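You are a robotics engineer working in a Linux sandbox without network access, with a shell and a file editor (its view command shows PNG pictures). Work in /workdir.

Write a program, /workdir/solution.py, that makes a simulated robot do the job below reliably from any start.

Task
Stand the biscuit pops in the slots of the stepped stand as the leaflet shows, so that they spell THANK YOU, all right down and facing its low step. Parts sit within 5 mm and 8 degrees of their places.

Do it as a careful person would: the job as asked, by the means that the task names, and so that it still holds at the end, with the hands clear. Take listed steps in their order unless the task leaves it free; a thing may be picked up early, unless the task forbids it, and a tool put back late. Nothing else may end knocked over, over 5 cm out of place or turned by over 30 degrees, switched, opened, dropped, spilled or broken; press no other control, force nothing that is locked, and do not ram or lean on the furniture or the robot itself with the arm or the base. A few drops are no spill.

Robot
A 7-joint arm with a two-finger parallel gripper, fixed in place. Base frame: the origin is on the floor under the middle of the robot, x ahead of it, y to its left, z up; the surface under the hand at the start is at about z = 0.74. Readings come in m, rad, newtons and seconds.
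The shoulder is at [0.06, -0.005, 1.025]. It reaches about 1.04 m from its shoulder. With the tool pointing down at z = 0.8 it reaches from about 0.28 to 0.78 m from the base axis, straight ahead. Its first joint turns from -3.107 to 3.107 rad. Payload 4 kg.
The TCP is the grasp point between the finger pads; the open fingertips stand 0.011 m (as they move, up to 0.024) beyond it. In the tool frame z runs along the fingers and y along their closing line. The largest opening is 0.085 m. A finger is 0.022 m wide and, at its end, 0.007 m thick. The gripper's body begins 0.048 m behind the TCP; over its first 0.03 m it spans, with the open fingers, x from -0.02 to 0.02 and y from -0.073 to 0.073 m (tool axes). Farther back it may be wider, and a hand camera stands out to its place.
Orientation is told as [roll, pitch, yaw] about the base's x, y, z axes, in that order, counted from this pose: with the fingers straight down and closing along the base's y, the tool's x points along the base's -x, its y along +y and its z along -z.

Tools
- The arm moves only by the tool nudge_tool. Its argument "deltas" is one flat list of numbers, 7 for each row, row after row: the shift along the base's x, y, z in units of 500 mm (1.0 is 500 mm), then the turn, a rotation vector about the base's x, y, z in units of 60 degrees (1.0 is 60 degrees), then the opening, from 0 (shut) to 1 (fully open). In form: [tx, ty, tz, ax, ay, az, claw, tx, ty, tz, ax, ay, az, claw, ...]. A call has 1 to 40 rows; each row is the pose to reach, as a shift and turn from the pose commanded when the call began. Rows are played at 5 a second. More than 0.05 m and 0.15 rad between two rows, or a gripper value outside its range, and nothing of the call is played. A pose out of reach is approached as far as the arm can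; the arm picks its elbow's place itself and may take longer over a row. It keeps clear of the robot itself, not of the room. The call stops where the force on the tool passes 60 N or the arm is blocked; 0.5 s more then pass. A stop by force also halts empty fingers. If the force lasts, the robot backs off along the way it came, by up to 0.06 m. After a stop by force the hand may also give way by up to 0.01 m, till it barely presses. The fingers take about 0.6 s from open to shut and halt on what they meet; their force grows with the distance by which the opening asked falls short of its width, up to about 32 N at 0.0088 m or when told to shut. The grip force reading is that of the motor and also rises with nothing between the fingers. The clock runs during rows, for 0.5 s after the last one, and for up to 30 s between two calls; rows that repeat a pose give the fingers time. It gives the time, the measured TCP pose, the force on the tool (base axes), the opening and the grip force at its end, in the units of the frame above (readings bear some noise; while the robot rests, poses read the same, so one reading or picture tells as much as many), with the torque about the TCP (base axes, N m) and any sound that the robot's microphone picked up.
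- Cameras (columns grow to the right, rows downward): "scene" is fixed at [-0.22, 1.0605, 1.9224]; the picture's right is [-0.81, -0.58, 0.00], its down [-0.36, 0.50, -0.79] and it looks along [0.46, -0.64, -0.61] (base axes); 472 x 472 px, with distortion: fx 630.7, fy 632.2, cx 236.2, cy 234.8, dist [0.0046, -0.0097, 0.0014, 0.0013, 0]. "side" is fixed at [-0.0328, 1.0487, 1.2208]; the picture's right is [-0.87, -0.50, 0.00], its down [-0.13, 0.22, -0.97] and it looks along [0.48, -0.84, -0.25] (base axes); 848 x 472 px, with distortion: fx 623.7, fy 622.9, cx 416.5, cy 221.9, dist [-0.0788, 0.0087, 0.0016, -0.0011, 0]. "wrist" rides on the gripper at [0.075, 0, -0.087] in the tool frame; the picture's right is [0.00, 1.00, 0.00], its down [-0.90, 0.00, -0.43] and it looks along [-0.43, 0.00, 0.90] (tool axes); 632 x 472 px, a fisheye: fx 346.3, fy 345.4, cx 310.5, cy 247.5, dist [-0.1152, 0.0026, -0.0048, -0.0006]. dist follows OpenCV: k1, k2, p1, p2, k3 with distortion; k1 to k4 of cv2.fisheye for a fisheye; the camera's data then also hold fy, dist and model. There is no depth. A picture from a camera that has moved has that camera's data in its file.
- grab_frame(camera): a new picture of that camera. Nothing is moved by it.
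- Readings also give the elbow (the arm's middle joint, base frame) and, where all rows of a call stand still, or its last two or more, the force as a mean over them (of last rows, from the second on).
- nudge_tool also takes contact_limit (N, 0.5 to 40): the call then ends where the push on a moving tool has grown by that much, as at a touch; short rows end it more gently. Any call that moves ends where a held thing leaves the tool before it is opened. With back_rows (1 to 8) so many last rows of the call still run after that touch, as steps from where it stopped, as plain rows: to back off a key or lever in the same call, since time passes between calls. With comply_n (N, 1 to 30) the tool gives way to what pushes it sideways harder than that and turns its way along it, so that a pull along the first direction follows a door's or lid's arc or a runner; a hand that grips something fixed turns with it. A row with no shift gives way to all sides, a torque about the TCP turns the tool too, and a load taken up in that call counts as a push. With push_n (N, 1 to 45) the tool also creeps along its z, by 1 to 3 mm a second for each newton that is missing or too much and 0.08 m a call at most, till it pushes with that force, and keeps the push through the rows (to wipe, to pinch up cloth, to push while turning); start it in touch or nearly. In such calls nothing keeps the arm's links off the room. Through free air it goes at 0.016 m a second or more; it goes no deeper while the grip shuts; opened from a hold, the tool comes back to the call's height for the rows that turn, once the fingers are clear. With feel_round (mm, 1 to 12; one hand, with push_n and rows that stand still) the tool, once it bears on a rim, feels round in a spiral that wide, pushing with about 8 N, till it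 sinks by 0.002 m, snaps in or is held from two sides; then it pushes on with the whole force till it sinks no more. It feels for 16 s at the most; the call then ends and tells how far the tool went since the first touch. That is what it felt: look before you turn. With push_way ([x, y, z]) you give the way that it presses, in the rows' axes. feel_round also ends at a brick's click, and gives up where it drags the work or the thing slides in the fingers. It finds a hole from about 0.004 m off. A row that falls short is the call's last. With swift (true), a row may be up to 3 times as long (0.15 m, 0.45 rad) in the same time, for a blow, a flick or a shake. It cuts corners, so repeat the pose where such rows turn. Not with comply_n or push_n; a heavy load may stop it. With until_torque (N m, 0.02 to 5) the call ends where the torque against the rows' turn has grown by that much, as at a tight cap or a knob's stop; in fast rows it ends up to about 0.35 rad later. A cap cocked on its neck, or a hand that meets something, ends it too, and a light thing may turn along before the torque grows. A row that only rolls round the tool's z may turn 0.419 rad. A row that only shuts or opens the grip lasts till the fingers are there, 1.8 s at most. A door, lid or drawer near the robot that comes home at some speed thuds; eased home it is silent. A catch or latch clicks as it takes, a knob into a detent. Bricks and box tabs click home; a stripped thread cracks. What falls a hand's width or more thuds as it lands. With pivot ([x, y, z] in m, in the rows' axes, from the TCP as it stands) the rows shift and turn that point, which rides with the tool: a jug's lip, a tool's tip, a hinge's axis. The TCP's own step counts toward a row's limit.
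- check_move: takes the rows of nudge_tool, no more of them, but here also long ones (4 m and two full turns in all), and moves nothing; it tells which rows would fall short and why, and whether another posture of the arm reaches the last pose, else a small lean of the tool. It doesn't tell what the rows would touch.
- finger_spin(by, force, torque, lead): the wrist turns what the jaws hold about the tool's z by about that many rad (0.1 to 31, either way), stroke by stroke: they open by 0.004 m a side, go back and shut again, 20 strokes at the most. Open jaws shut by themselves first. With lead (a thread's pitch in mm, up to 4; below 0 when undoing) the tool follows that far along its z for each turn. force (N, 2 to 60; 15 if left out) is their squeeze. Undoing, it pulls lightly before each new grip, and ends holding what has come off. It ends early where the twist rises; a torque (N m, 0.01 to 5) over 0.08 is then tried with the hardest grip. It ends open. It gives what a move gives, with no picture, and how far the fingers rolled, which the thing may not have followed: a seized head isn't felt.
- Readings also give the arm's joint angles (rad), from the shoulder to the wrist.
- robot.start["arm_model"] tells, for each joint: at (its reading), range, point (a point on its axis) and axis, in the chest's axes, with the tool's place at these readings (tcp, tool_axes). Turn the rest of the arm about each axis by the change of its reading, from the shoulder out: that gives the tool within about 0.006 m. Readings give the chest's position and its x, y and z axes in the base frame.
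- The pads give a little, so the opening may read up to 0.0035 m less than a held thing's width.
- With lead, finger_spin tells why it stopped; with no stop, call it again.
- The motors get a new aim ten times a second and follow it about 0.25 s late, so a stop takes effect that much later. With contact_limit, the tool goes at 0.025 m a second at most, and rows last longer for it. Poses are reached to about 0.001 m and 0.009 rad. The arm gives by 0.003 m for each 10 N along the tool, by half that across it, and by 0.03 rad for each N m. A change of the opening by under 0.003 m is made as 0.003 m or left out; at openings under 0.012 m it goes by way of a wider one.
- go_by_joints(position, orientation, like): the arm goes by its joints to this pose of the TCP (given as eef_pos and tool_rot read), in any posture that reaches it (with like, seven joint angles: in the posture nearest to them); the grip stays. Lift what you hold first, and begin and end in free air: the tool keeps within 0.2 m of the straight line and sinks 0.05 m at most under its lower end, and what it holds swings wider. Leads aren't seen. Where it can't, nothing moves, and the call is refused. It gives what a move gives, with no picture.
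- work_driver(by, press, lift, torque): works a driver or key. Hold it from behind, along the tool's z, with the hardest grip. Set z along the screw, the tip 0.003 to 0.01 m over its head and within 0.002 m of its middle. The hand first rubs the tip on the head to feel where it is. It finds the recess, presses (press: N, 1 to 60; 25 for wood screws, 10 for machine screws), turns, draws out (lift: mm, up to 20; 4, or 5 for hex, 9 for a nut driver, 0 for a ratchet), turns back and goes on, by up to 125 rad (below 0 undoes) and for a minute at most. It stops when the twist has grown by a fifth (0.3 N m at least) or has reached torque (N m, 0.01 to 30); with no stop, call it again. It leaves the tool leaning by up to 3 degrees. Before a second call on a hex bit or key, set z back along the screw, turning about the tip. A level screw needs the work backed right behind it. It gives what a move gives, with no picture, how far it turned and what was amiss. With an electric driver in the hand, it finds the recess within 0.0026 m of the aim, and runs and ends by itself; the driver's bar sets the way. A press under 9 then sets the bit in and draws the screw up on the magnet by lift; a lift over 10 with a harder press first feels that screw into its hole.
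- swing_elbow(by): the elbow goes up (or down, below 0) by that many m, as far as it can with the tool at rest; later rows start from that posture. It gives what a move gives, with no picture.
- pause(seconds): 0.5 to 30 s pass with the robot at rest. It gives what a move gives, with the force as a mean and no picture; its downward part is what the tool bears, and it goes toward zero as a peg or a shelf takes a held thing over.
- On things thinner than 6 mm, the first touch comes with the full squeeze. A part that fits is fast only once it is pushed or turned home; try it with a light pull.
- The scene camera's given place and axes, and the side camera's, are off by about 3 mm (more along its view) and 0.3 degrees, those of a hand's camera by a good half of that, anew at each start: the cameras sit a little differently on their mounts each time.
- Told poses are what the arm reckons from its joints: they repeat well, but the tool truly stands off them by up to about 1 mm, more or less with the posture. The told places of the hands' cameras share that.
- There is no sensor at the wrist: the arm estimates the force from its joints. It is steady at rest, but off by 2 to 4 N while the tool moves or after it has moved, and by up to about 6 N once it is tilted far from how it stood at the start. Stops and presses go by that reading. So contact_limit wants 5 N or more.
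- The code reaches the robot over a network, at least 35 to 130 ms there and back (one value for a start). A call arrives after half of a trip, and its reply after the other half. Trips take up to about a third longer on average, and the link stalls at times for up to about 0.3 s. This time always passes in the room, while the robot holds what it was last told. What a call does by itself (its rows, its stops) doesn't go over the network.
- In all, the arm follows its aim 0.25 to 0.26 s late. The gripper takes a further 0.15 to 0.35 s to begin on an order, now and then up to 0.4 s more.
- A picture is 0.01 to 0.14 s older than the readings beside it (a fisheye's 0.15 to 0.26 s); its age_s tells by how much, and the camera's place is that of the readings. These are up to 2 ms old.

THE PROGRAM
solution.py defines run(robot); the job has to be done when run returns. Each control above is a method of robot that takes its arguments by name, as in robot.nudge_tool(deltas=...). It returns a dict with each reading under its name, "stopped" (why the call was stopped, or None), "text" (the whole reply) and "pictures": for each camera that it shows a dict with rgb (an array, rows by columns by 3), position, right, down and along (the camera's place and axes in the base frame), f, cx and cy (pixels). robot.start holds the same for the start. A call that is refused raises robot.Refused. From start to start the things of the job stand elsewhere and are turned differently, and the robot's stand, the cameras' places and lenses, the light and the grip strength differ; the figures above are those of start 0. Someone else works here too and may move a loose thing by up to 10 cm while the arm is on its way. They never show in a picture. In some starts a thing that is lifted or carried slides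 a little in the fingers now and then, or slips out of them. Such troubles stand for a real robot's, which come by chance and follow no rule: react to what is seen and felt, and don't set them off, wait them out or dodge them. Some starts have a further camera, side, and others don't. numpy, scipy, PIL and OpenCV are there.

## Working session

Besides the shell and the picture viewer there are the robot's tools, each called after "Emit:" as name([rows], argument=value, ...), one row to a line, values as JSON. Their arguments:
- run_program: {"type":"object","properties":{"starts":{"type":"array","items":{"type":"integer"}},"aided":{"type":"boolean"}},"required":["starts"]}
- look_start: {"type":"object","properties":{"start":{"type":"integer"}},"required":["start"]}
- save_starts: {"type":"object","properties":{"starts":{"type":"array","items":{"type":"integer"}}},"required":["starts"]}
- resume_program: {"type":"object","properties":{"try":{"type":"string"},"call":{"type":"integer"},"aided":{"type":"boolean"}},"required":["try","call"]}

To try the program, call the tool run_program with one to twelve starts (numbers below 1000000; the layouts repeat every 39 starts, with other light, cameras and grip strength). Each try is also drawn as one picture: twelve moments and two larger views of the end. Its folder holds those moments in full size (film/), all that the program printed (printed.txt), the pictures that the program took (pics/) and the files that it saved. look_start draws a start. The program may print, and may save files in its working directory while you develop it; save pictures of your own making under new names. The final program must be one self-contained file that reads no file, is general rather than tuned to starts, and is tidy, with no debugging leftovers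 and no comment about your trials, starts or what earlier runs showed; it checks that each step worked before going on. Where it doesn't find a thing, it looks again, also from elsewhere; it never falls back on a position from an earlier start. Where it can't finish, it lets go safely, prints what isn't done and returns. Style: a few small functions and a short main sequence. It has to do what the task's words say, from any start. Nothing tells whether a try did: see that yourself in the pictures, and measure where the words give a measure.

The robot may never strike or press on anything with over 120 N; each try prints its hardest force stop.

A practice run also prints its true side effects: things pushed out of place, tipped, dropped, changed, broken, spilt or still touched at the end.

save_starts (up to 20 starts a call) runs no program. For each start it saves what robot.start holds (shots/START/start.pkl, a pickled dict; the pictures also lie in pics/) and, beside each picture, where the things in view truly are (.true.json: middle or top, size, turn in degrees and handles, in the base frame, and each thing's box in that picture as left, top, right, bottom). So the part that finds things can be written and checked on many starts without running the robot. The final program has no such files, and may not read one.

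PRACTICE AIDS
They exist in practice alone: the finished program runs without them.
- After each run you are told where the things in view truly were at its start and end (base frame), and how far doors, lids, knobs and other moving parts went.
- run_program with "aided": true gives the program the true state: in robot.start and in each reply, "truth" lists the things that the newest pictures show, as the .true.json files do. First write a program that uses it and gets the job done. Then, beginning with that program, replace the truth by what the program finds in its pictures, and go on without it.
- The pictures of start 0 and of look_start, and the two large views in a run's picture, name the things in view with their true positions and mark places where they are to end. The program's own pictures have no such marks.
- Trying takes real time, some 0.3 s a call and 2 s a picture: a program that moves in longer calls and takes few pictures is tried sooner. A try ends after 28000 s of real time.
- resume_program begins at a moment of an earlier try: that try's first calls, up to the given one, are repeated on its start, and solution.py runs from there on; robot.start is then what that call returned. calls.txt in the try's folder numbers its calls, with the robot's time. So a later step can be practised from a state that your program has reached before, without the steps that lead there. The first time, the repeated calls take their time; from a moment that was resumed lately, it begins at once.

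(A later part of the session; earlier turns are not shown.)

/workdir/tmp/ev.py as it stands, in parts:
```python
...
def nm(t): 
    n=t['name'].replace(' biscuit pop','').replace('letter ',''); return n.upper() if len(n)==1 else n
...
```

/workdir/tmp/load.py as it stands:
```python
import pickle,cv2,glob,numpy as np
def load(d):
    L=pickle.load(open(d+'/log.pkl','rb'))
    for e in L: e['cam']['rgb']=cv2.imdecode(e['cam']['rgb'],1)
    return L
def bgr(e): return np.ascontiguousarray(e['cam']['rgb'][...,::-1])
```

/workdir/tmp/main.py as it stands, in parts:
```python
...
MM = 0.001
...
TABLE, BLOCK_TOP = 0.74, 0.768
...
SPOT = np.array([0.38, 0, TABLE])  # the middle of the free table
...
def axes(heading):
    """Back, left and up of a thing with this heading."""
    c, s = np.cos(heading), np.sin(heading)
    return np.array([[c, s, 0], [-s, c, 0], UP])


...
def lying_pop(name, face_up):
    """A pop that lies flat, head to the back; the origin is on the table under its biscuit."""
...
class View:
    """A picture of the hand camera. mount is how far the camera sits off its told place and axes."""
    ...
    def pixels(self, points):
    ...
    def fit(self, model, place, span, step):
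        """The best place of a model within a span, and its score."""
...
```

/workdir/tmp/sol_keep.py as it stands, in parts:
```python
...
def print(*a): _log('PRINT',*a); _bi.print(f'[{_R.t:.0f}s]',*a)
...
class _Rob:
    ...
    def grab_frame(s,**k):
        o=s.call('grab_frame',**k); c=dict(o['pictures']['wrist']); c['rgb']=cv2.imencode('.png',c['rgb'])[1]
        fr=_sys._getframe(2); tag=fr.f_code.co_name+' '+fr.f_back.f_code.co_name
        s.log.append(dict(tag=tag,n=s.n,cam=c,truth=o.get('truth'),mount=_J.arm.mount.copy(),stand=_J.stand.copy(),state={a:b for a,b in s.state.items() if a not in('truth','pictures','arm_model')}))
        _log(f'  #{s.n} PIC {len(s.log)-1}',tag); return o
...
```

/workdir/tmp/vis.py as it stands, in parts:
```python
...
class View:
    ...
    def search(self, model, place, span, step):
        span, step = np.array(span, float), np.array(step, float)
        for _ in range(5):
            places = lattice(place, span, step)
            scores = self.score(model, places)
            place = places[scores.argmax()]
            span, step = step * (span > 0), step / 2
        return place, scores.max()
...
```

```bash
cd /workdir && f=runs/033_start20/out.txt; grep -n -B7 -A3 "PRINT teddy: a pose" $f | cut -c1-230; echo ------; grep -n -B9 "PRINT H: the pop is not" $f | cut -c1-200; echo -----; grep -n -B12 -A8 "PRINT heart: a pose is out" $f | cut -c1-260;  echo -----; grep -n -B5 -A4 "PRINT heart: stopped in row" $f | cut -c1-260
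```

```text
97-  #64 t131.6 fingers 3 p [0.6371, 0.4144, 0.8479] F [0.0, 0.1, 0.0] T [0.01, -0.16, -0.07] o 0.0091 6.7 j [0.54, 1.18, -0.24, 0.51, 0.16, 1.43, -2.16]  
98-  #65 t133.2 fingers 3 p [0.6371, 0.4144, 0.8479] F [0.0, 0.2, 0.0] T [-0.01, -0.17, -0.07] o 0.0141 0.1 j [0.54, 1.18, -0.24, 0.51, 0.16, 1.43, -2.16]  
99-  #66 t134.7 fingers 3 p [0.6371, 0.4144, 0.8479] F [-0.1, 0.2, 0.0] T [0.0, -0.19, -0.07] o 0.0083 27.6 j [0.54, 1.18, -0.24, 0.51, 0.16, 1.43, -2.16]  
100-  #67 t136.5 go 6 p [0.6368, 0.4141, 0.8831] F [-1.0, 0.3, 0.3] T [-0.13, -0.41, -0.05] o 0.0083 27.1 j [0.55, 1.16, -0.24, 0.43, 0.16, 1.52, -2.15]  
101-  #68 t137.7 go 3 p [0.6072, 0.4124, 0.9554] F [-0.5, 0.4, -0.1] T [-0.13, -0.27, 0.04] o 0.0083 27.4 j [0.56, 1.03, -0.24, 0.48, 0.14, 1.6, -2.18]  
102-  #69 t146.0 go 20 p [0.3723, -0.2228, 0.9298] F [0.8, 1.6, -0.4] T [-0.2, 0.1, -0.16] o 0.0083 27.1 j [-2.62, -0.5, -1.5, 2.53, 1.38, -0.71, -1.29]  
103-  #70 t146.7 go 6 p [0.3725, -0.2226, 0.9293] F [1.0, 1.2, 0.0] T [-0.05, 0.1, -0.16] o 0.0083 27.5 j [-2.62, -0.51, -1.5, 2.53, 1.38, -0.72, -1.29]  
104:PRINT teddy: a pose is out of reach
105-  #71 t147.9 fingers 3 p [0.3727, -0.2227, 0.9296] F [0.9, 1.0, 0.0] T [-0.03, 0.12, -0.1] o 0.0083 27.1 j [-2.62, -0.5, -1.5, 2.53, 1.39, -0.72, -1.29]  
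106-  #72 t149.1 withdraw 3 p [0.3729, -0.2225, 0.9644] F [1.4, 1.5, -1.7] T [-0.24, 0.09, -0.18] o 0.0083 27.7 j [-2.37, -0.41, -1.31, 2.46, 1.63, -0.6, -1.55]  
107-  #73 t159.9 put_down 20 p [0.6069, 0.412, 0.9565] F [-1.4, 0.6, -1.2] T [-0.2, -0.32, 0.03] o 0.0083 27.4 j [0.57, 1.03, -0.21, 0.48, 0.12, 1.6, -2.18]  
------
256-  #175 t372.2 go 20 p [0.4709, 0.1352, 0.9549] F [-0.9, 1.4, 0.2] T [-0.3, -0.27, 0.0] o 0.0221 0.1 j [-0.37, 0.65, -1.13, 1.66, 0.61, 1.24, -0.48]  
257-  #176 t374.9 go 11 p [0.5131, 0.1738, 0.9546] F [-0.2, 0.9, 0.1] T [-0.3, -0.22, 0.08] o 0.0221 0.0 j [-0.28, 0.85, -1.28, 1.48, 0.81, 1.42, 0.3]  
258-  #177 PIC 36 look_from find_slot
259-RIMS 0.35 [-0.4 -0.   0. ] -0.2
260-RIM 0.49 [-0.1  0.1  0. ]
261-  #178 t378.4 go 14 p [0.3797, -0.0297, 0.8975] F [1.1, 1.2, -0.4] T [-0.14, 0.11, 0.2] o 0.0221 0.1 j [-1.03, 0.85, -1.56, 2.1, 0.92, 1.23, 0.63]  
262-  #179 PIC 37 look_from look_down
263-LYING 0.48 [ 0.3813 -0.0019  0.74   -2.0289]
264-LYING 0.25 [0.397  0.029  0.74   1.9439]
265:PRINT H: the pop is not where it was laid
-----
492-  #332 PIC 68 look_from look_down
493-  #333 t705.9 go 3 p [0.3602, -0.231, 0.8984] F [0.3, 0.9, 0.5] T [-0.02, -0.22, 0.08] o 0.0216 0.1 j [-1.22, 0.48, -0.77, 1.93, 0.42, 0.9, 1.8]  
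494-  #334 PIC 69 look_from look_down
495-LYING 0.29 [ 0.343  -0.2438  0.74    1.5184]
496-LYING 0.27 [ 0.3748 -0.1914  0.74   -1.1061]
497-  #335 t711.6 go 20 p [0.3742, 0.3008, 1.0] F [0.6, 0.8, 0.5] T [-0.26, -0.15, -0.02] o 0.0216 0.1 j [0.8, 0.34, 0.06, 1.59, -0.03, 1.21, -1.39]  
498-  #336 t715.1 go 11 p [0.38, 0.5194, 1.0184] F [1.3, 1.2, -0.3] T [-0.35, 0.12, 0.09] o 0.0216 0.1 j [1.1, 0.77, 0.23, 0.8, -0.16, 1.58, -2.51]  
499-  #337 PIC 70 look_from find_lying
500-LYING 0.28 [0.5207 0.5161 0.74   1.6624]
501-LYING 0.36 [ 0.5974  0.4793  0.74   -1.525 ]
502-  #338 t725.1 go 20 p [0.3569, -0.1951, 1.0188] F [0.6, 1.4, 0.2] T [-0.32, 0.03, -0.06] o 0.0216 0.0 j [-1.16, 0.21, -0.69, 1.77, 0.14, 1.22, 1.03]  
503-  #339 t728.0 go 12 p [0.3602, -0.4984, 1.0216] F [-16.9, 39.3, -11.3] T [-2.84, -1.38, -0.18] o 0.0216 0.1 j [-1.29, 0.78, -0.7, 0.92, 0.5, 1.58, 2.31]  
504:PRINT heart: a pose is out of reach
505-  #340 t729.2 fingers 3 p [0.3601, -0.4984, 1.0216] F [-16.8, 39.0, -11.0] T [-2.81, -1.37, -0.18] o 0.0216 0.1 j [-1.29, 0.78, -0.7, 0.92, 0.5, 1.58, 2.31]  
506-  #341 t730.3 withdraw 3 p [0.3728, -0.4988, 1.0517] F [-8.7, 44.6, -23.0] T [-2.78, -0.76, -0.23] o 0.0216 0.0 j [-1.24, 0.79, -0.69, 0.79, 0.49, 1.68, 2.34]  
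507-  #342 t735.1 withdraw 20 p [0.4014, -0.1277, 1.0741] F [0.2, 0.2, -0.4] T [-0.08, 0.02, -0.04] o 0.0216 0.0 j [-0.74, 0.16, -0.44, 1.61, 0.06, 1.39, -0.5]  
508-  #343 t737.6 withdraw 10 p [0.4202, 0.0002, 1.0806] F [1.1, 0.7, -0.7] T [-0.32, -0.15, 0.01] o 0.0216 0.0 j [-0.47, 0.16, -0.54, 1.6, 0.08, 1.41, -1.66]  
509-  #344 t739.5 joints [0.4203, 0.0003, 1.0799] None
510-  #345 PIC 71 is_set fill
511-POPS (0.006, 0.003)
512-  #346 t742.9 go 14 p [0.4868, 0.235, 0.8846] F [0.5, 0.8, -0.5] T [-0.2, 0.03, 0.1] o 0.0216 0.0 j [0.4, 0.59, -0.16, 1.6, 0.11, 0.96, -2.41]  
-----
542-  #365 PIC 79 look_from find_lying
543-LYING 0.32 [ 0.32    0.6806  0.74   -1.2828]
544-LYING 0.37 [ 0.5973  0.4788  0.74   -1.525 ]
545-  #366 t807.6 go 20 p [0.3566, -0.1947, 1.0184] F [0.9, 1.4, 0.3] T [-0.34, 0.08, -0.04] o 0.0216 0.0 j [-1.16, 0.21, -0.69, 1.77, 0.14, 1.22, 1.04]  
546-  #367 t810.0 go 12 p [0.3466, -0.4951, 1.0186] F [1.6, 0.9, 0.2] T [-0.18, 0.1, 0.06] o 0.0216 0.1 j [-1.34, 0.77, -0.71, 0.96, 0.47, 1.57, 2.31] stopped in row 9: the arm was blocked (forearm on something outside); the commanded pose is now the measured 
547:PRINT heart: stopped in row 9: the arm was blocked (forearm on something outside); the commanded pose is now the measured one
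548-  #368 t811.1 fingers 3 p [0.3464, -0.4955, 1.0186] F [1.6, 0.9, 0.3] T [-0.19, 0.09, 0.05] o 0.0216 0.1 j [-1.34, 0.77, -0.71, 0.96, 0.47, 1.57, 2.31]  
549-  #369 t811.9 withdraw 3 p [0.3464, -0.4952, 1.0201] F [0.3, 1.7, -0.2] T [-0.36, -0.16, -0.02] o 0.0216 0.0 j [-1.34, 0.76, -0.71, 0.96, 0.47, 1.57, 2.3] stopped in row 2: the arm was blocked; the commanded pose is now the measured one 
550-  #370 t817.2 withdraw 20 p [0.4044, -0.1079, 1.0673] F [0.2, 1.0, -0.1] T [-0.28, -0.12, 0.07] o 0.0216 0.0 j [-0.67, 0.15, -0.42, 1.64, 0.06, 1.36, -0.65]  
551-  #371 t819.6 withdraw 9 p [0.4204, -0.0003, 1.08] F [0.0, 0.8, -0.7] T [-0.07, -0.1, 0.03] o 0.0216 0.0 j [-0.39, 0.14, -0.45, 1.61, 0.06, 1.4, -1.63]  
--
585-  #393 PIC 88 look_from find_lying
586-LYING 0.31 [ 0.3257  0.6814  0.74   -1.4464]
587-LYING 0.36 [ 0.5973  0.4792  0.74   -1.5315]
588-  #394 t898.1 go 20 p [0.3567, -0.1931, 1.0184] F [0.4, 2.1, -0.4] T [-0.4, 0.02, -0.19] o 0.0216 0.0 j [-1.16, 0.21, -0.7, 1.78, 0.14, 1.22, 1.03]  
589-  #395 t900.5 go 12 p [0.3462, -0.4971, 1.0186] F [1.6, 2.2, 0.2] T [-0.3, 0.07, 0.0] o 0.0216 0.0 j [-1.35, 0.76, -0.72, 0.98, 0.47, 1.54, 2.31] stopped in row 10: the arm was blocked (hand on something outside); the commanded pose is now the measured one
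590:PRINT heart: stopped in row 10: the arm was blocked (hand on something outside); the commanded pose is now the measured one
591-  #396 t902.4 fingers 3 p [0.346, -0.4972, 1.0186] F [1.3, 3.2, 0.1] T [-0.33, -0.03, 0.02] o 0.0216 0.0 j [-1.35, 0.76, -0.72, 0.98, 0.47, 1.54, 2.31]  
592-  #397 t903.6 withdraw 3 p [0.3455, -0.4973, 1.0539] F [-0.5, 6.3, 0.4] T [-0.74, 0.0, 0.01] o 0.0216 0.1 j [-1.33, 0.74, -0.72, 0.88, 0.46, 1.64, 2.34]  
593-  #398 t908.1 withdraw 20 p [0.4007, -0.125, 1.0734] F [1.2, 0.3, -0.5] T [-0.22, 0.11, -0.03] o 0.0216 0.1 j [-0.72, 0.15, -0.44, 1.63, 0.07, 1.37, -0.51]  
594-  #399 t910.7 withdraw 10 p [0.4198, -0.0009, 1.0796] F [1.1, 0.4, 0.0] T [-0.17, 0.05, 0.05] o 0.0216 0.0 j [-0.47, 0.15, -0.55, 1.61, 0.09, 1.4, -1.66]  
```

```bash
cd /workdir && f=runs/033_start21/out.txt; grep -n -B32 -A2 -m1 "PRINT N: the fingers closed" $f | cut -c1-200; echo ------; grep -n -B6 "PRINT .*a pose is out" $f | cut -c1-220
```

```text
277-LYING 0.86 [ 0.3795 -0.0002  0.74    1.5839]
278-  #185 t358.0 go 20 p [0.3792, -0.029, 0.955] F [0.2, -2.2, 0.6] T [0.24, -0.25, -0.05] o 0.0225 0.0 j [-0.0, 0.39, -0.6, 2.02, 0.77, 1.33, -1.57]  
279-  #186 t361.1 go 13 p [0.38, -0.0281, 0.8723] F [1.7, -0.9, -1.4] T [-0.22, -0.2, -0.04] o 0.022 0.1 j [0.39, 0.75, -0.32, 2.05, 0.92, 1.35, -2.95]  
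280-  #187 t365.7 feel 20 p [0.3795, -0.0279, 0.7742] F [0.5, -1.6, 0.0] T [0.12, -0.3, -0.03] o 0.022 0.0 j [0.78, 0.98, 0.23, 2.04, 0.74, 0.9, -2.85]  
281-FEEL touch_down -0.6
282-  #188 t368.7 feel 13 p [0.3794, -0.0279, 0.7629] F [1.8, -2.3, -0.6] T [-0.1, -0.25, -0.12] o 0.0225 0.5 j [0.87, 1.03, 0.35, 2.04, 0.65, 0.83, -2.78] stopped in row 12: the force on the tool cha
283-FEEL touch_down 6.1
284-  #189 t369.8 go 3 p [0.3794, -0.0279, 0.7639] F [1.8, -3.0, -1.3] T [-0.06, -0.24, -0.18] o 0.0225 0.1 j [0.87, 1.02, 0.35, 2.05, 0.66, 0.82, -2.78]  
285-  #190 t371.4 fingers 3 p [0.3798, -0.0282, 0.7639] F [1.9, -2.9, -1.1] T [-0.03, -0.2, -0.18] o 0.014 0.0 j [0.87, 1.02, 0.35, 2.05, 0.66, 0.82, -2.78]  
286-  #191 t372.8 fingers 3 p [0.3798, -0.0281, 0.7639] F [1.8, -2.8, -1.1] T [-0.06, -0.2, -0.17] o 0.0095 2.4 j [0.87, 1.02, 0.35, 2.05, 0.66, 0.82, -2.78]  
287-  #192 t374.5 go 6 p [0.3803, -0.0275, 0.7924] F [1.0, -2.7, -1.1] T [-0.17, -0.22, -0.29] o 0.0095 2.3 j [0.88, 0.95, 0.36, 2.06, 0.65, 0.87, -2.74]  
288-  #193 t375.5 go 2 p [0.3802, -0.0276, 0.7924] F [1.1, -2.7, -1.2] T [-0.19, -0.21, -0.31] o 0.0095 1.6 j [0.88, 0.95, 0.36, 2.06, 0.65, 0.87, -2.74]  
289-  #194 t380.3 go 20 p [0.5911, -0.019, 0.9353] F [0.8, -1.8, -1.6] T [0.32, -0.07, -0.07] o 0.0095 1.7 j [-0.2, 0.35, -0.09, 2.04, -0.65, 0.19, -2.27]  
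290-  #195 t382.1 go 6 p [0.6678, -0.0076, 0.8679] F [0.5, -1.7, -1.8] T [0.42, -0.11, -0.06] o 0.0095 1.7 j [-0.16, 0.62, -0.13, 1.87, -0.69, 0.08, -2.24]  
291-  #196 t385.6 feel 15 p [0.6683, -0.0077, 0.8402] F [0.6, -0.6, -0.3] T [0.44, 0.22, 0.16] o 0.0095 2.3 j [-0.23, 0.68, -0.23, 1.88, -0.68, -0.02, -2.21]  
292-FEEL rescue -0.2
293-  #197 t387.2 fingers 3 p [0.6683, -0.0077, 0.8402] F [1.6, -0.4, -1.5] T [0.44, 0.19, 0.19] o 0.0225 0.0 j [-0.23, 0.68, -0.23, 1.88, -0.68, -0.02, -2.21]  
294-  #198 t388.5 go 4 p [0.6284, -0.0133, 0.8974] F [0.8, -1.3, -1.1] T [0.33, 0.2, -0.09] o 0.0225 0.1 j [-0.2, 0.5, -0.14, 1.97, -0.7, 0.1, -2.22]  
295-  #199 t389.7 fingers 3 p [0.6285, -0.0133, 0.8972] F [0.9, -1.2, -1.1] T [0.33, 0.23, -0.1] o 0.0225 0.1 j [-0.2, 0.5, -0.14, 1.97, -0.7, 0.1, -2.22]  
296-  #200 t390.8 withdraw 3 p [0.6283, -0.0128, 0.9327] F [-0.1, -0.1, -2.1] T [0.37, -0.02, -0.08] o 0.0225 0.1 j [-0.13, 0.42, -0.04, 1.94, -0.56, 0.22, -2.38]  
297-  #201 t395.2 withdraw 19 p [0.4199, -0.0001, 1.0795] F [0.7, -0.8, -1.0] T [0.23, 0.06, 0.13] o 0.0225 0.1 j [-0.02, 0.12, -0.02, 1.62, 0.0, 1.4, -1.57]  
298-  #202 t396.1 joints [0.4199, -0.0001, 1.0795] None
299-GRIP -1 0.0
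300-  #203 t399.5 go 14 p [0.6868, -0.0046, 0.9255] F [-0.9, -1.5, -1.1] T [0.19, -0.16, -0.03] o 0.0225 0.1 j [-0.04, 0.87, -0.09, 0.91, 0.07, 1.37, -1.45]  
301-  #204 t401.6 feel 8 p [0.6868, -0.0042, 0.8929] F [-2.4, -1.6, 2.9] T [0.17, -0.25, 0.14] o 0.022 0.0 j [-0.04, 0.88, -0.08, 0.98, 0.06, 1.27, -1.45]  
302-FEEL transfer 2.9
303-  #205 t403.2 fingers 3 p [0.6868, -0.0043, 0.8905] F [0.2, -1.2, -1.6] T [0.18, 0.12, 0.14] o 0.014 0.1 j [-0.04, 0.9, -0.08, 0.96, 0.06, 1.29, -1.45]  
304-  #206 t404.8 fingers 3 p [0.6868, -0.0043, 0.8905] F [0.2, -1.2, -1.6] T [0.18, 0.11, 0.12] o 0.008 0.1 j [-0.04, 0.9, -0.08, 0.96, 0.06, 1.29, -1.45]  
305-  #207 t406.3 fingers 3 p [0.6868, -0.0043, 0.8905] F [0.0, -1.1, -1.8] T [0.18, 0.09, 0.11] o 0.014 0.0 j [-0.04, 0.9, -0.08, 0.96, 0.06, 1.29, -1.45]  
306-  #208 t407.9 fingers 3 p [0.6868, -0.0043, 0.8905] F [0.0, -1.2, -1.6] T [0.19, 0.09, 0.13] o 0.0065 0.1 j [-0.04, 0.9, -0.08, 0.96, 0.06, 1.29, -1.45]  
307-  #209 t409.4 fingers 3 p [0.6868, -0.0043, 0.8905] F [0.1, -1.2, -1.6] T [0.19, 0.11, 0.12] o 0.0145 0.0 j [-0.04, 0.9, -0.08, 0.96, 0.06, 1.29, -1.45]  
308-  #210 t411.0 fingers 3 p [0.6868, -0.0043, 0.8905] F [0.1, -1.2, -1.7] T [0.19, 0.09, 0.14] o 0.0047 0.1 j [-0.04, 0.9, -0.08, 0.96, 0.06, 1.29, -1.45]  
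309:PRINT N: the fingers closed on nothing
310-  #211 t412.5 fingers 3 p [0.6857, -0.0045, 0.8905] F [-4.0, -1.7, -0.8] T [0.31, -0.02, 0.0] o 0.0213 0.0 j [-0.04, 0.89, -0.08, 0.98, 0.06, 1.28, -1.45]  
311-  #212 t413.7 withdraw 3 p [0.6871, -0.0044, 0.9261] F [-0.2, -1.8, -0.3] T [0.29, -0.01, 0.0] o 0.0215 0.0 j [-0.04, 0.87, -0.08, 0.9, 0.06, 1.38, -1.44]  
------
344-  #232 t475.3 go 10 p [0.3791, 0.5196, 1.0176] F [0.2, -2.0, -1.1] T [0.44, 0.03, -0.04] o 0.0215 0.2 j [-1.79, -1.16, -1.31, 0.76, -1.45, 2.05, -2.09]  
345-  #233 PIC 46 look_from find_lying
346-LYING 0.25 [ 0.4237  0.6553  0.74   -1.9962]
347-LYING 0.44 [ 0.4556  0.6553  0.74   -1.9439]
348-  #234 t486.3 go 20 p [0.3797, -0.1733, 1.0176] F [-0.8, -1.6, -1.6] T [0.21, 0.01, -0.12] o 0.0215 0.0 j [-2.8, -0.35, -1.95, 1.74, -0.34, 1.29, 1.46]  
349-  #235 t488.4 go 13 p [0.3799, -0.2786, 1.0182] F [-0.5, -1.0, -1.4] T [0.21, -0.01, 0.09] o 0.0215 0.1 j [-3.06, -0.8, -1.49, 1.56, -0.8, 1.63, 2.38]  
350:PRINT N: a pose is out of reach
--
456-  #301 t703.6 go 10 p [0.3793, 0.52, 1.0174] F [0.1, -2.2, -0.3] T [0.1, -0.04, -0.05] o 0.0225 0.1 j [-1.78, -1.16, -1.31, 0.76, -1.45, 2.04, -2.08]  
457-  #302 PIC 66 look_from find_lying
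458-LYING 0.26 [ 0.4301  0.6806  0.74   -1.741 ]
459-LYING 0.45 [ 0.4572  0.6562  0.74   -1.9242]
460-  #303 t714.5 go 20 p [0.3797, -0.1734, 1.0175] F [0.7, -1.1, -0.1] T [0.22, 0.27, -0.01] o 0.0225 0.0 j [-2.79, -0.36, -1.93, 1.74, -0.35, 1.29, 1.47]  
461-  #304 t716.4 go 13 p [0.3794, -0.2782, 1.0174] F [-0.3, -0.3, 0.0] T [-0.04, 0.09, -0.05] o 0.0225 0.0 j [-3.06, -0.77, -1.54, 1.57, -0.77, 1.6, 2.36]  
462:PRINT N: a pose is out of reach
--
594-  #401 t932.3 fingers 3 p [0.6784, -0.2535, 0.8478] F [0.2, -0.4, -0.6] T [-0.01, 0.09, -0.01] o 0.0092 4.2 j [-0.54, 1.09, -0.46, 0.77, 0.42, 1.35, 1.84]  
595-  #402 t933.8 fingers 3 p [0.6784, -0.2535, 0.8477] F [-0.3, -0.4, -0.7] T [-0.01, 0.12, -0.03] o 0.014 0.0 j [-0.54, 1.09, -0.46, 0.77, 0.42, 1.35, 1.84]  
596-  #403 t935.4 fingers 3 p [0.6786, -0.2534, 0.8477] F [-0.2, -0.3, -0.7] T [-0.05, 0.13, -0.04] o 0.0092 16.0 j [-0.54, 1.09, -0.46, 0.77, 0.42, 1.35, 1.84]  
597-  #404 t937.1 go 6 p [0.6785, -0.2531, 0.8822] F [0.6, 0.4, 0.3] T [0.0, 0.17, -0.13] o 0.0092 15.7 j [-0.53, 1.06, -0.47, 0.71, 0.4, 1.43, 1.86]  
598-  #405 t938.4 go 3 p [0.6484, -0.254, 0.9546] F [0.6, -0.8, -0.5] T [0.15, 0.15, -0.02] o 0.0092 15.7 j [-0.56, 0.93, -0.48, 0.75, 0.38, 1.52, 1.87]  
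599-  #406 t941.6 go 20 p [0.4591, -0.3311, 0.954] F [-1.5, -1.1, -0.8] T [0.24, 0.03, -0.14] o 0.0092 15.5 j [-0.71, 1.05, -0.38, 0.61, 0.41, 2.05, 3.06]  
600:PRINT heart: a pose is out of reach
```

View /workdir/runs/033_start20/film.png

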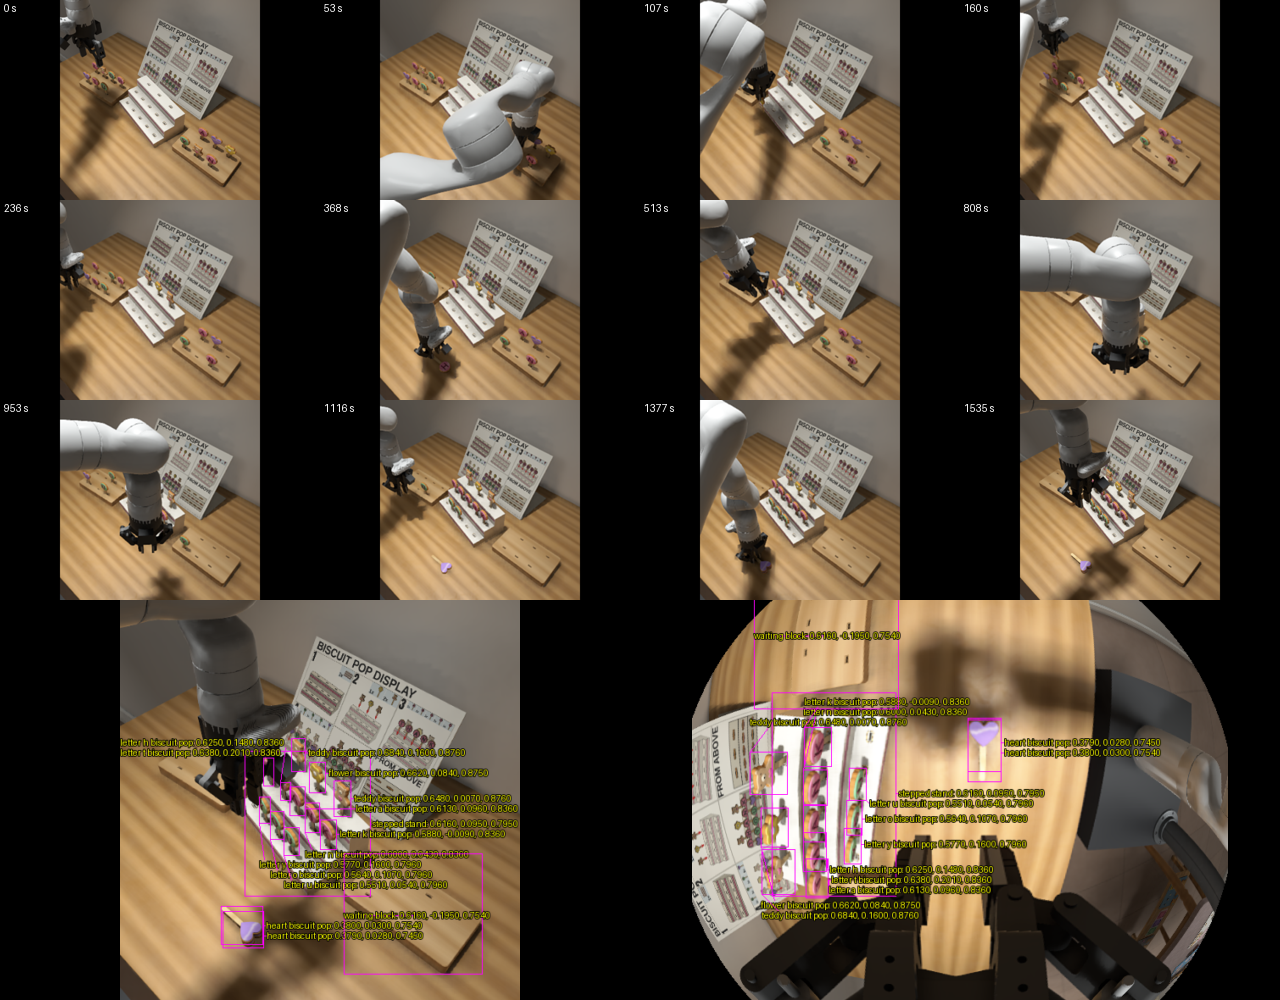

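```bash
cd /workdir && sed -n 84,96p runs/033_start20/out.txt | cut -c1-200; cat > tmp/e6.py <<'E'
from ev import *
L=load('runs/033_start20')
cv2.imwrite('tmp/e1.png',np.vstack([np.hstack([bgr(L[37]),bgr(L[68])]),np.hstack([bgr(L[69]),bgr(L[67])])]))
for i in (37,67,68,69): print(L[i]['tag'],L[i]['state']['eef_pos'],L[i]['state']['text'][:300])
E
python3 tmp/e6.py; cat tmp/stickf.py; python3 tmp/stickf.py | tail -30
```

```text
  #57 PIC 14 is_set fill
POPS (0.006, 0.003) flower:0.68(flower,[-1.7  1.7],1,tilt3)
=== FILL 2 teddy
  #58 t122.0 go 20 p [0.5218, 0.344, 0.9576] F [0.6, -0.4, -0.8] T [-0.17, -0.11, 0.0] o 0.0176 0.0 j [0.44, 0.74, -0.42, 1.11, 0.28, 1.35, -1.68]  
  #59 t124.6 go 10 p [0.5277, 0.409, 0.8831] F [-0.4, 1.2, -0.5] T [-0.33, -0.3, -0.2] o 0.0176 0.0 j [0.61, 0.9, -0.26, 1.01, 0.21, 1.25, -2.35]  
  #60 PIC 15 look_from find_standing
POPS (0.006, 0.006) teddy:0.74(teddy,[-1.8  1.2],-1,tilt2)
TARGET teddy ('teddy biscuit pop', array([-1.8,  1.2]), np.float64(-0.6))
GRIP 1 4.0
  #61 t126.4 go 5 p [0.6371, 0.414, 0.8827] F [-1.0, -0.8, 0.4] T [0.07, -0.43, 0.05] o 0.0216 0.1 j [0.55, 1.16, -0.25, 0.43, 0.17, 1.52, -2.15]  
  #62 t128.5 feel 8 p [0.6371, 0.4144, 0.8479] F [0.0, 0.1, 0.0] T [0.01, -0.17, -0.08] o 0.0216 0.0 j [0.54, 1.18, -0.24, 0.51, 0.16, 1.43, -2.16]  
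FEEL transfer -0.0
  #63 t130.1 fingers 3 p [0.6371, 0.4144, 0.8479] F [-0.1, 0.2, 0.0] T [-0.01, -0.18, -0.08] o 0.0136 0.0 j [0.54, 1.18, -0.24, 0.51, 0.16, 1.43, -2.16]  
look_from look_down [0.3797, -0.0297, 0.8975] time: 378.4
eef_pos: [0.3797, -0.0297, 0.8975]
tool_rot: [-0.001, 0.0, -1.572]
force: [1.1, 1.2, -0.4]
mean force: [1.23, 1.31, -0.96]
wrist_torque: [-0.14, 0.11, 0.2]
opening: 0.0221
grip_force: 0.1
joint angles: [-1.035, 0.846, -1.564, 2.098, 0.918, 1.227, 0.627]
elbow: [0.2087, -0.2729, 1.309]
jo
look_from find_lying [0.3799, -0.2601, 1.0183] time: 696.2
eef_pos: [0.3799, -0.2601, 1.0183]
tool_rot: [-0.003, -0.002, -1.573]
force: [0.7, 0.6, -0.1]
mean force: [0.35, 0.67, -0.03]
wrist_torque: [-0.12, -0.02, 0.0]
opening: 0.0216
grip_force: 0.0
joint angles: [-1.281, 0.398, -0.853, 1.6, 0.312, 1.288, 1.946]
elbow: [0.0981, -0.154, 1.415]
j
look_from look_down [0.3601, -0.231, 0.8983] time: 704.5
eef_pos: [0.3601, -0.231, 0.8983]
tool_rot: [-0.003, -0.002, -1.573]
force: [0.3, 0.9, 0.4]
mean force: [0.38, 0.96, 0.12]
wrist_torque: [-0.03, -0.23, 0.09]
opening: 0.0216
grip_force: 0.0
joint angles: [-1.216, 0.475, -0.77, 1.932, 0.421, 0.904, 1.803]
elbow: [0.119, -0.179, 1.401]
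joi
look_from look_down [0.3602, -0.231, 0.8984] time: 705.9
eef_pos: [0.3602, -0.231, 0.8984]
tool_rot: [-0.003, -0.002, -1.573]
force: [0.3, 0.9, 0.5]
mean force: [0.27, 0.93, 0.43]
wrist_torque: [-0.02, -0.22, 0.08]
opening: 0.0216
grip_force: 0.1
joint angles: [-1.216, 0.475, -0.77, 1.932, 0.421, 0.904, 1.803]
elbow: [0.119, -0.179, 1.401]
joi
import re,sys
for r in sys.argv[1:]:
    print(r); L=open(f'runs/{r}/out.txt').read().split('\n'); name=None; out=[]
    for i,l in enumerate(L):
        if l.startswith('=== FILL'): name=l.split()[3]
        if l.startswith('FOUND'): up='True)' in l.split('[(')[0]
        if l.startswith('FEEL take_lying') and '#' in L[i+1]:
            f=[]
            for m in L[i+2:i+24]:
                g=re.search(r' move (\d+) .* o ([\d.]+) ([\d.]+) j',m)
                if not g: break
                if float(g[2])<.012: f.append(f'{float(g[2])*1e3:.1f}/{g[3]}')
                if g[1]!='3': break
            z=re.search(r'#(\d+).*p \[(.*?)\]',L[i+1]); print('  ',name,'up' if up else 'dn',z[1],z[2].split(',')[2],*f)
        if l.startswith('FEEL rescue'): print('      ->',l)
```

View /workdir/tmp/e1.png

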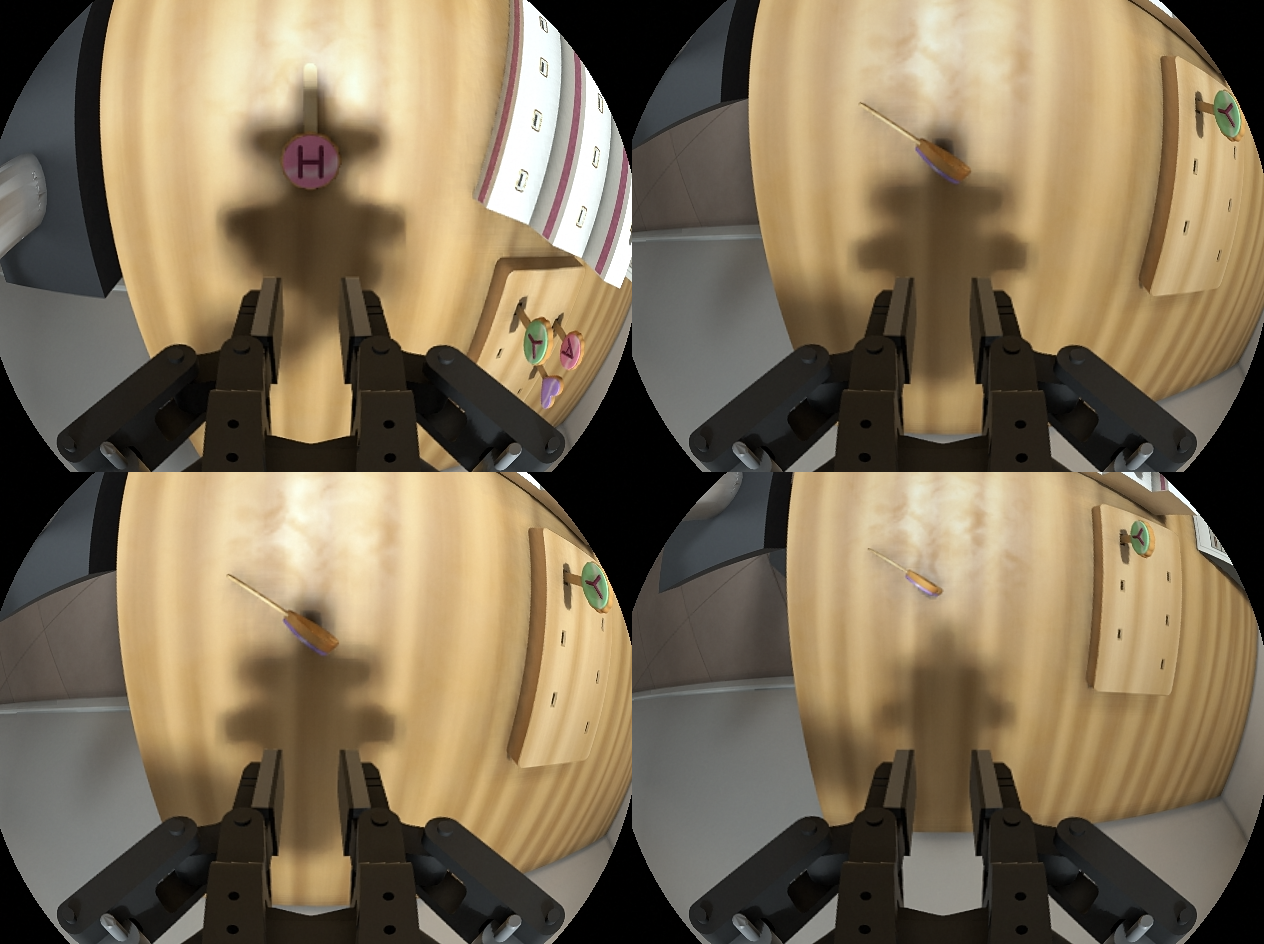

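```bash
cd /workdir && cat > tmp/e8.py <<'E'
from ev import *
L=load('runs/033_start20')
tiles=[]
for i,e in enumerate(L):
    if 'look_down' not in e['tag'] or abs(e['state']['eef_pos'][0]-0.38)>0.003: continue
    t=[t for t in e['truth'] if 'biscuit' in t['name'] and t['tilt']>80 and t['centre'][2]<0.75][0]
    v=View(e['cam'],e['mount']); m=lying_pop(nm(t),True)
    g=np.array([0.3795,-0.001,TABLE,-pi/2])
    p,s=v.fit(m,g,(0.004,0.004,0.1),(MM,MM,0.02)); p2,s2=v.fit(m,np.r_[SPOT,0],(0.04,0.04,pi),(4*MM,4*MM,radians(6)))
    print(i,nm(t),p*1000,s,p2*1000,s2,e['mount']*1e3)
    if len(tiles)<3 and i in (37,) or nm(t)=='heart' and len(tiles)<2:
        im=cv2.resize(bgr(e),None,fx=4,fy=4,interpolation=cv2.INTER_CUBIC)
        for c,col in ((m[:,:3],(0,255,0)),(m[:,3:6],(255,0,0))):
            u,w=v.pixels(p[:3]+c@axes(p[3]))
            for a,b in zip(u,w): cv2.circle(im,(int(a*4+2),int(b*4+2)),3,col,-1)
        tiles.append(im[200:850,950:1550])
cv2.imwrite('tmp/e1.png',np.hstack(tiles))
E
python3 tmp/e8.py; sed -n 66,72p runs/033_start20/calls.txt | cut -c1-600; grep -c "" runs/033_start20/calls.txt; grep -l "out of reach" runs/*/printed.txt
```

```text
37 H [  379.25    -0.76   740.   -1549.55] 0.47469082 [  381.28    -1.89   740.   -2028.95] 0.48216406 [ 0.15 -0.17 -1.53  1.47  0.67  0.37]
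42 H [  379.38    -1.19   740.   -1555.8 ] 0.48451275 [ 379.64   -1.29  740.   1701.7 ] 0.4872257 [ 0.15 -0.17 -1.53  1.47  0.67  0.37]
43 H [  379.5     -2.13   740.   -1574.55] 0.84735477 [  379.5     -2.25   740.   -1577.34] 0.84637815 [ 0.15 -0.17 -1.53  1.47  0.67  0.37]
46 H [  379.69     0.75   740.   -1553.3 ] 0.5053085 [  379.51     0.74   740.   -1557.71] 0.505068 [ 0.15 -0.17 -1.53  1.47  0.67  0.37]
98 heart [  379.56    -1.81   740.   -1550.8 ] 0.39790013 [  382.62    -5.86   740.   -2002.77] 0.4631391 [ 0.15 -0.17 -1.53  1.47  0.67  0.37]
118 heart [  379.75    -1.24   740.   -1550.8 ] 0.4003544 [  384.01    -0.56   740.   -2002.77] 0.44189477 [ 0.15 -0.17 -1.53  1.47  0.67  0.37]
123 heart [  379.69    -1.37   740.   -1553.3 ] 0.40577742 [  384.03    -0.56   740.   -2002.77] 0.44255304 [ 0.15 -0.17 -1.53  1.47  0.67  0.37]
127 heart [  379.94    -1.2    740.   -1554.55] 0.36147654 [  384.13    -0.33   740.   -1989.68] 0.43478823 [ 0.15 -0.17 -1.53  1.47  0.67  0.37]
132 heart [  379.68    -0.75   740.   -1552.05] 0.44016328 [  384.1      0.23   740.   -2009.31] 0.43486547 [ 0.15 -0.17 -1.53  1.47  0.67  0.37]
133 heart [  379.43    -0.5    740.   -1553.3 ] 0.52819324 [  379.49    -0.51   740.   -1551.16] 0.52803546 [ 0.15 -0.17 -1.53  1.47  0.67  0.37]
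134 heart [  379.37    -0.69   740.   -1553.3 ] 0.52252394 [  379.49    -0.77   740.   -1551.16] 0.52214146 [ 0.15 -0.17 -1.53  1.47  0.67  0.37]
136 heart [  379.13    -0.45   740.   -1560.8 ] 0.4214771 [  383.76     0.67   740.   -2015.86] 0.44084015 [ 0.15 -0.17 -1.53  1.47  0.67  0.37]
141 heart [  379.01    -0.38   740.   -1557.05] 0.4329021 [  383.65     0.44   740.   -2015.86] 0.44596532 [ 0.15 -0.17 -1.53  1.47  0.67  0.37]
142 heart [  379.5      3.32   740.   -1580.8 ] 0.77966577 [  379.25     3.25   740.   -1583.89] 0.77868205 [ 0.15 -0.17 -1.53  1.47  0.67  0.37]
145 heart [  380.44     0.06   740.   -1557.05] 0.4103364 [  383.44    -4.02   740.   -2002.77] 0.43159556 [ 0.15 -0.17 -1.53  1.47  0.67  0.37]
66 134.7 s nudge_tool
67 136.5 s nudge_tool
68 137.7 s nudge_tool
69 146.0 s nudge_tool
70 146.7 s nudge_tool
71 147.9 s nudge_tool
72 149.1 s nudge_tool
700
runs/007_start13/printed.txt
runs/011_start104/printed.txt
runs/012_start0/printed.txt
runs/026_start106/printed.txt
runs/026_start107/printed.txt
runs/033_start20/printed.txt
runs/033_start21/printed.txt
```

View /workdir/tmp/e1.png

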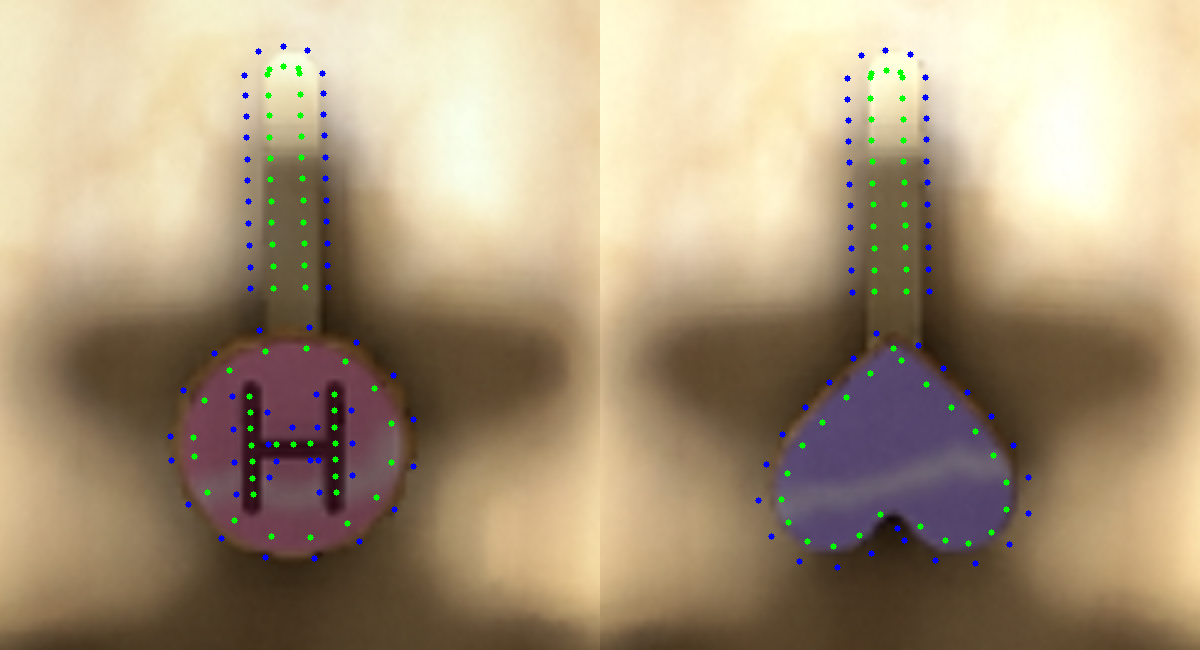

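```bash
cd /workdir && cat > tmp/stickf.py <<'E'
import re,sys,glob
for r in sys.argv[1:]:
    L=open(f'{r}/out.txt').read().split('\n'); rows=[]
    for i,l in enumerate(L):
        if re.match(r'FEEL (take_lying|touch_down)',l) and ' go 3 ' in L[i+1]+' ' or re.match(r'FEEL take_lying',l) and ' move 3 ' in L[i+1]:
            f=[]
            for m in L[i+2:i+30]:
                g=re.search(r' (\w+) (\d+) p .* o ([\d.]+) ([\d.]+) j',m)
                if not g:
                    if m.startswith('FEEL'): f.append(m[5:]); break
                    continue
                if float(g[3])<.012: f.append((f'{float(g[3])*1e3:.1f}/{g[4]}' if g[2]=='3' else f'[{g[4]}]'))
            rows.append(' '.join(f))
    print(r[5:]); print('\n'.join('   '+x for x in rows))
E
python3 tmp/stickf.py runs/029* runs/031* runs/032* runs/033*
```

```text
029_start105
   9.9/0.2 9.9/0.0 9.6/2.4 [2.3] [2.4] [2.0] [2.3] [2.6] [2.4] put_down -0.2
   9.6/1.5 9.6/1.3 9.6/0.9 9.6/1.1 9.2/12.1 [12.0] [12.4] [12.1] [12.1] [12.0] rescue -0.2
   9.6/0.1 9.2/0.4 9.2/1.3 9.2/1.5 9.2/1.2 9.2/12.2 [12.1] [12.3] [11.7] [12.1] [12.4] [12.1] put_down 0.0
   9.6/1.1 9.6/1.2 9.6/1.3 9.6/1.4 9.2/11.9 [12.1] [12.1] [11.7] [11.3] [12.0] rescue -0.1
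029_start106
   9.7/2.4 [2.7] [2.8] [2.3] [2.8] [1.9] put_down -0.1
   9.7/2.7 [2.2] [2.5] [2.7] [2.6] [2.3] rescue 0.0
   9.2/1.2 9.2/1.7 9.2/2.8 [2.7] [2.4] [2.4] [2.9] 9.2/3.3 [3.1] put_down -0.2
   10.0/0.1 9.7/3.3 [3.7] [3.8] [3.4] [3.5] [3.1] rescue -0.9
029_start108
   9.6/0.0 9.1/0.4 9.1/0.8 9.1/1.6 9.1/1.6 9.1/13.9 [14.0] [13.9] [13.8] [13.7] 9.1/13.7 [13.7] put_down -0.3
   9.6/1.3 9.6/1.2 9.6/1.5 9.6/0.8 9.6/1.1 9.1/13.6 [13.8] [13.7] [13.8] [13.8] [14.0] rescue 0.1
   10.3/0.9 8.4/0.1 8.9/0.1 9.1/0.0 8.9/0.1 7.7/0.1 7.7/0.2 6.7/0.0 7.9/0.1 6.5/0.1
   9.6/1.3 9.6/1.6 9.6/1.3 9.6/1.1 9.1/14.0 [12.9] [13.9] [13.9] [13.3] put_down 0.1
   9.6/0.2 9.6/0.8 9.6/0.7 9.6/0.5 9.1/14.0 [13.7] [13.7] [14.1] [14.5] [13.5] rescue 0.3
029_start109
   9.6/1.8 9.1/2.6 [2.5] [2.6] [2.3] 9.1/2.6 [2.4] put_down -0.5
   9.6/3.5 [3.4] [3.2] [2.9] [3.8] [3.3] rescue -0.1
   9.6/0.2 9.1/1.0 9.1/2.6 [2.2] [2.8] [2.4] [2.5] [2.7] put_down -0.2
   9.9/0.1 9.6/3.6 [3.7] [3.9] [3.9] [3.8] [3.9] rescue 0.1
   9.1/3.1 [2.4] [2.6] [2.2] [2.5] [2.9] put_down -0.4
   9.9/0.0 9.6/3.3 [3.7] [4.0] [3.7] [3.0] [2.8] rescue 0.5
031_start16
   10.1/0.0 10.1/0.1 9.4/1.6 9.4/1.8 9.4/1.7 9.4/12.4 [12.8] [12.6] [11.8] 9.4/13.1 [12.4] put_down -0.1
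   9.7/1.2 9.7/0.6 9.7/1.3 9.7/0.9 9.4/13.1 [12.6] [13.0] [12.7] [12.8] [12.4] rescue 0.0
031_start18
   9.6/0.4 9.6/0.6 9.6/1.4 9.6/1.4 9.6/1.7 9.3/15.8 [15.8] [15.5] [16.1] [16.0] [16.2] put_down -0.1
   9.6/0.6 9.6/1.2 9.6/1.2 9.6/1.7 9.6/1.3 9.3/16.6 [15.9] [16.2] [16.5] [16.0] [16.0] rescue -0.3
032_start18
   9.6/1.4 9.6/1.4 9.6/1.5 9.6/1.2 9.6/1.4 9.3/16.6 [16.1] [16.4] [16.8] [16.4] [16.3] put_down 0.0
   9.6/0.5 9.6/1.1 9.6/1.5 9.6/1.5 9.6/1.7 9.3/16.7 [16.2] [16.1] [16.3] [16.3] [16.0] rescue 0.1
033_start20
   9.9/0.0 9.9/0.0 9.6/4.5 [3.9] [4.6] [5.2] [4.8] [4.7] [4.7] put_down 0.0
   9.9/0.0 9.6/3.1 [3.5] [4.1] [3.2] [4.1] put_down 0.0
   9.6/3.0 [3.0] [3.0] [3.1] [3.4] [3.1] rescue -0.6
   9.6/0.5 9.6/1.7 9.6/2.0 [2.6] [1.9] [2.6] [2.1] [2.6] [2.0] put_down 0.6
   9.9/0.1 9.9/0.0 9.6/0.0 9.6/0.1 9.1/23.7 [24.0] [23.6] [23.5] [24.1] put_down 2.0
   9.6/2.3 [2.5] [1.6] [2.1] [2.0] put_down 0.2
   9.6/2.7 [2.6] [2.6] [2.6] [2.7] put_down 0.2
   9.6/2.7 [1.6] [2.3] [2.8] [2.0] put_down 0.2
033_start21
   9.2/0.5 9.2/1.3 9.2/1.9 [1.4] [1.1] [1.4] [1.5] [1.1] [1.8] put_down 0.1
   9.5/2.4 [2.3] [1.6] [1.7] [1.7] [2.3] rescue -0.2
   9.5/0.5 9.5/1.2 9.5/1.5 9.5/0.6 9.2/13.7 [13.5] [13.6] [13.6] [14.1] [13.5] put_down -0.1
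   9.5/0.3 9.5/0.8 9.5/1.2 9.5/1.0 9.2/13.1 [13.6] [13.7] [13.9] [13.4] [13.7] rescue 0.5
   9.5/1.5 9.5/1.2 9.5/1.6 9.5/1.4 9.5/1.2 9.2/14.0 [13.9] [13.9] [14.0] [13.5] 9.2/13.8 [14.2] put_down 0.2
   9.5/0.6 9.5/1.3 9.5/1.0 9.5/1.2 9.5/1.2 9.2/13.7 [13.4] [13.7] [14.2] [13.8] [13.7] rescue 0.3
```

```bash
cd /workdir && cat > tmp/facef.py <<'E'
import re,sys
for r in sys.argv[1:]:
    L=open(f'{r}/out.txt').read().split('\n'); f=[]
    for i,l in enumerate(L):
        if l.startswith('FEEL transfer'):
            last=None
            for m in L[i+1:i+8]:
                g=re.search(r' fingers 3 p .* o ([\d.]+) ([\d.]+) j',m)
                if not g: break
                last=g[2]
            if last: f.append(last)
    print(r[5:],*f)
E
python3 tmp/facef.py runs/029* runs/030* runs/031* runs/033*
```

```text
029_start105
029_start106
029_start108
029_start109
030_start12 12.5 12.9 12.8 13.8 15.6 19.3 13.7 15.4 9.7 12.7 14.8 19.4 12.4
030_start14 15.7 15.2 14.9 14.8 11.8 11.3 11.5 11.7 11.4 11.9 14.7 11.9 12.5 12.2 14.8
030_start15 22.8 22.9 23.2 18.3 18.3 17.1 16.1 20.0 22.3 18.2 16.7 17.4 21.9
030_start16 14.2 14.1 14.4 11.0 11.9 11.3 11.7 11.4 14.8 11.2 10.9 11.6 14.4
030_start18 18.6 19.1 17.5 14.5 15.3 14.3 14.9 14.3 16.5 15.1 14.9 13.7 16.5
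030_start19 19.5 20.1 19.7 14.7 13.9 15.0 12.1 10.4 18.0 15.4 13.8 14.7 16.9
031_start16 14.1 14.1 14.2 11.4 10.7 10.9 10.8 11.6 11.0 14.0 10.6 12.2 11.6 13.9
031_start18 18.9 18.5 18.7 15.0 14.7 14.6 14.6 15.0 18.1 14.6 15.4 13.0 17.8
033_start20 28.2 28.8 27.6 28.6 15.3 21.2 16.0 15.7 15.4 9.4 15.2 15.4 20.6 25.2
033_start21 14.0 15.2 15.3 9.3 12.2 12.7 9.2 0.1 0.0 9.4 16.0 15.7 11.6 12.4 12.4 15.2
```

```bash
cd /workdir && cp solution.py tmp/sol_033.py && cat > solution.py <<'E'
import cv2
def run(robot):
    for c in ("wrist","scene"):
        o=robot.grab_frame(camera=c)
        cv2.imwrite(f"dbg_{c}.png",o["pictures"][c]["rgb"][...,::-1])
        print([(t['centre'],t['yaw'],t['tilt']) for t in o['truth'] if 'letter n' in t['name']], o.get('eef_pos'))
E
```

```text
(no output)
```

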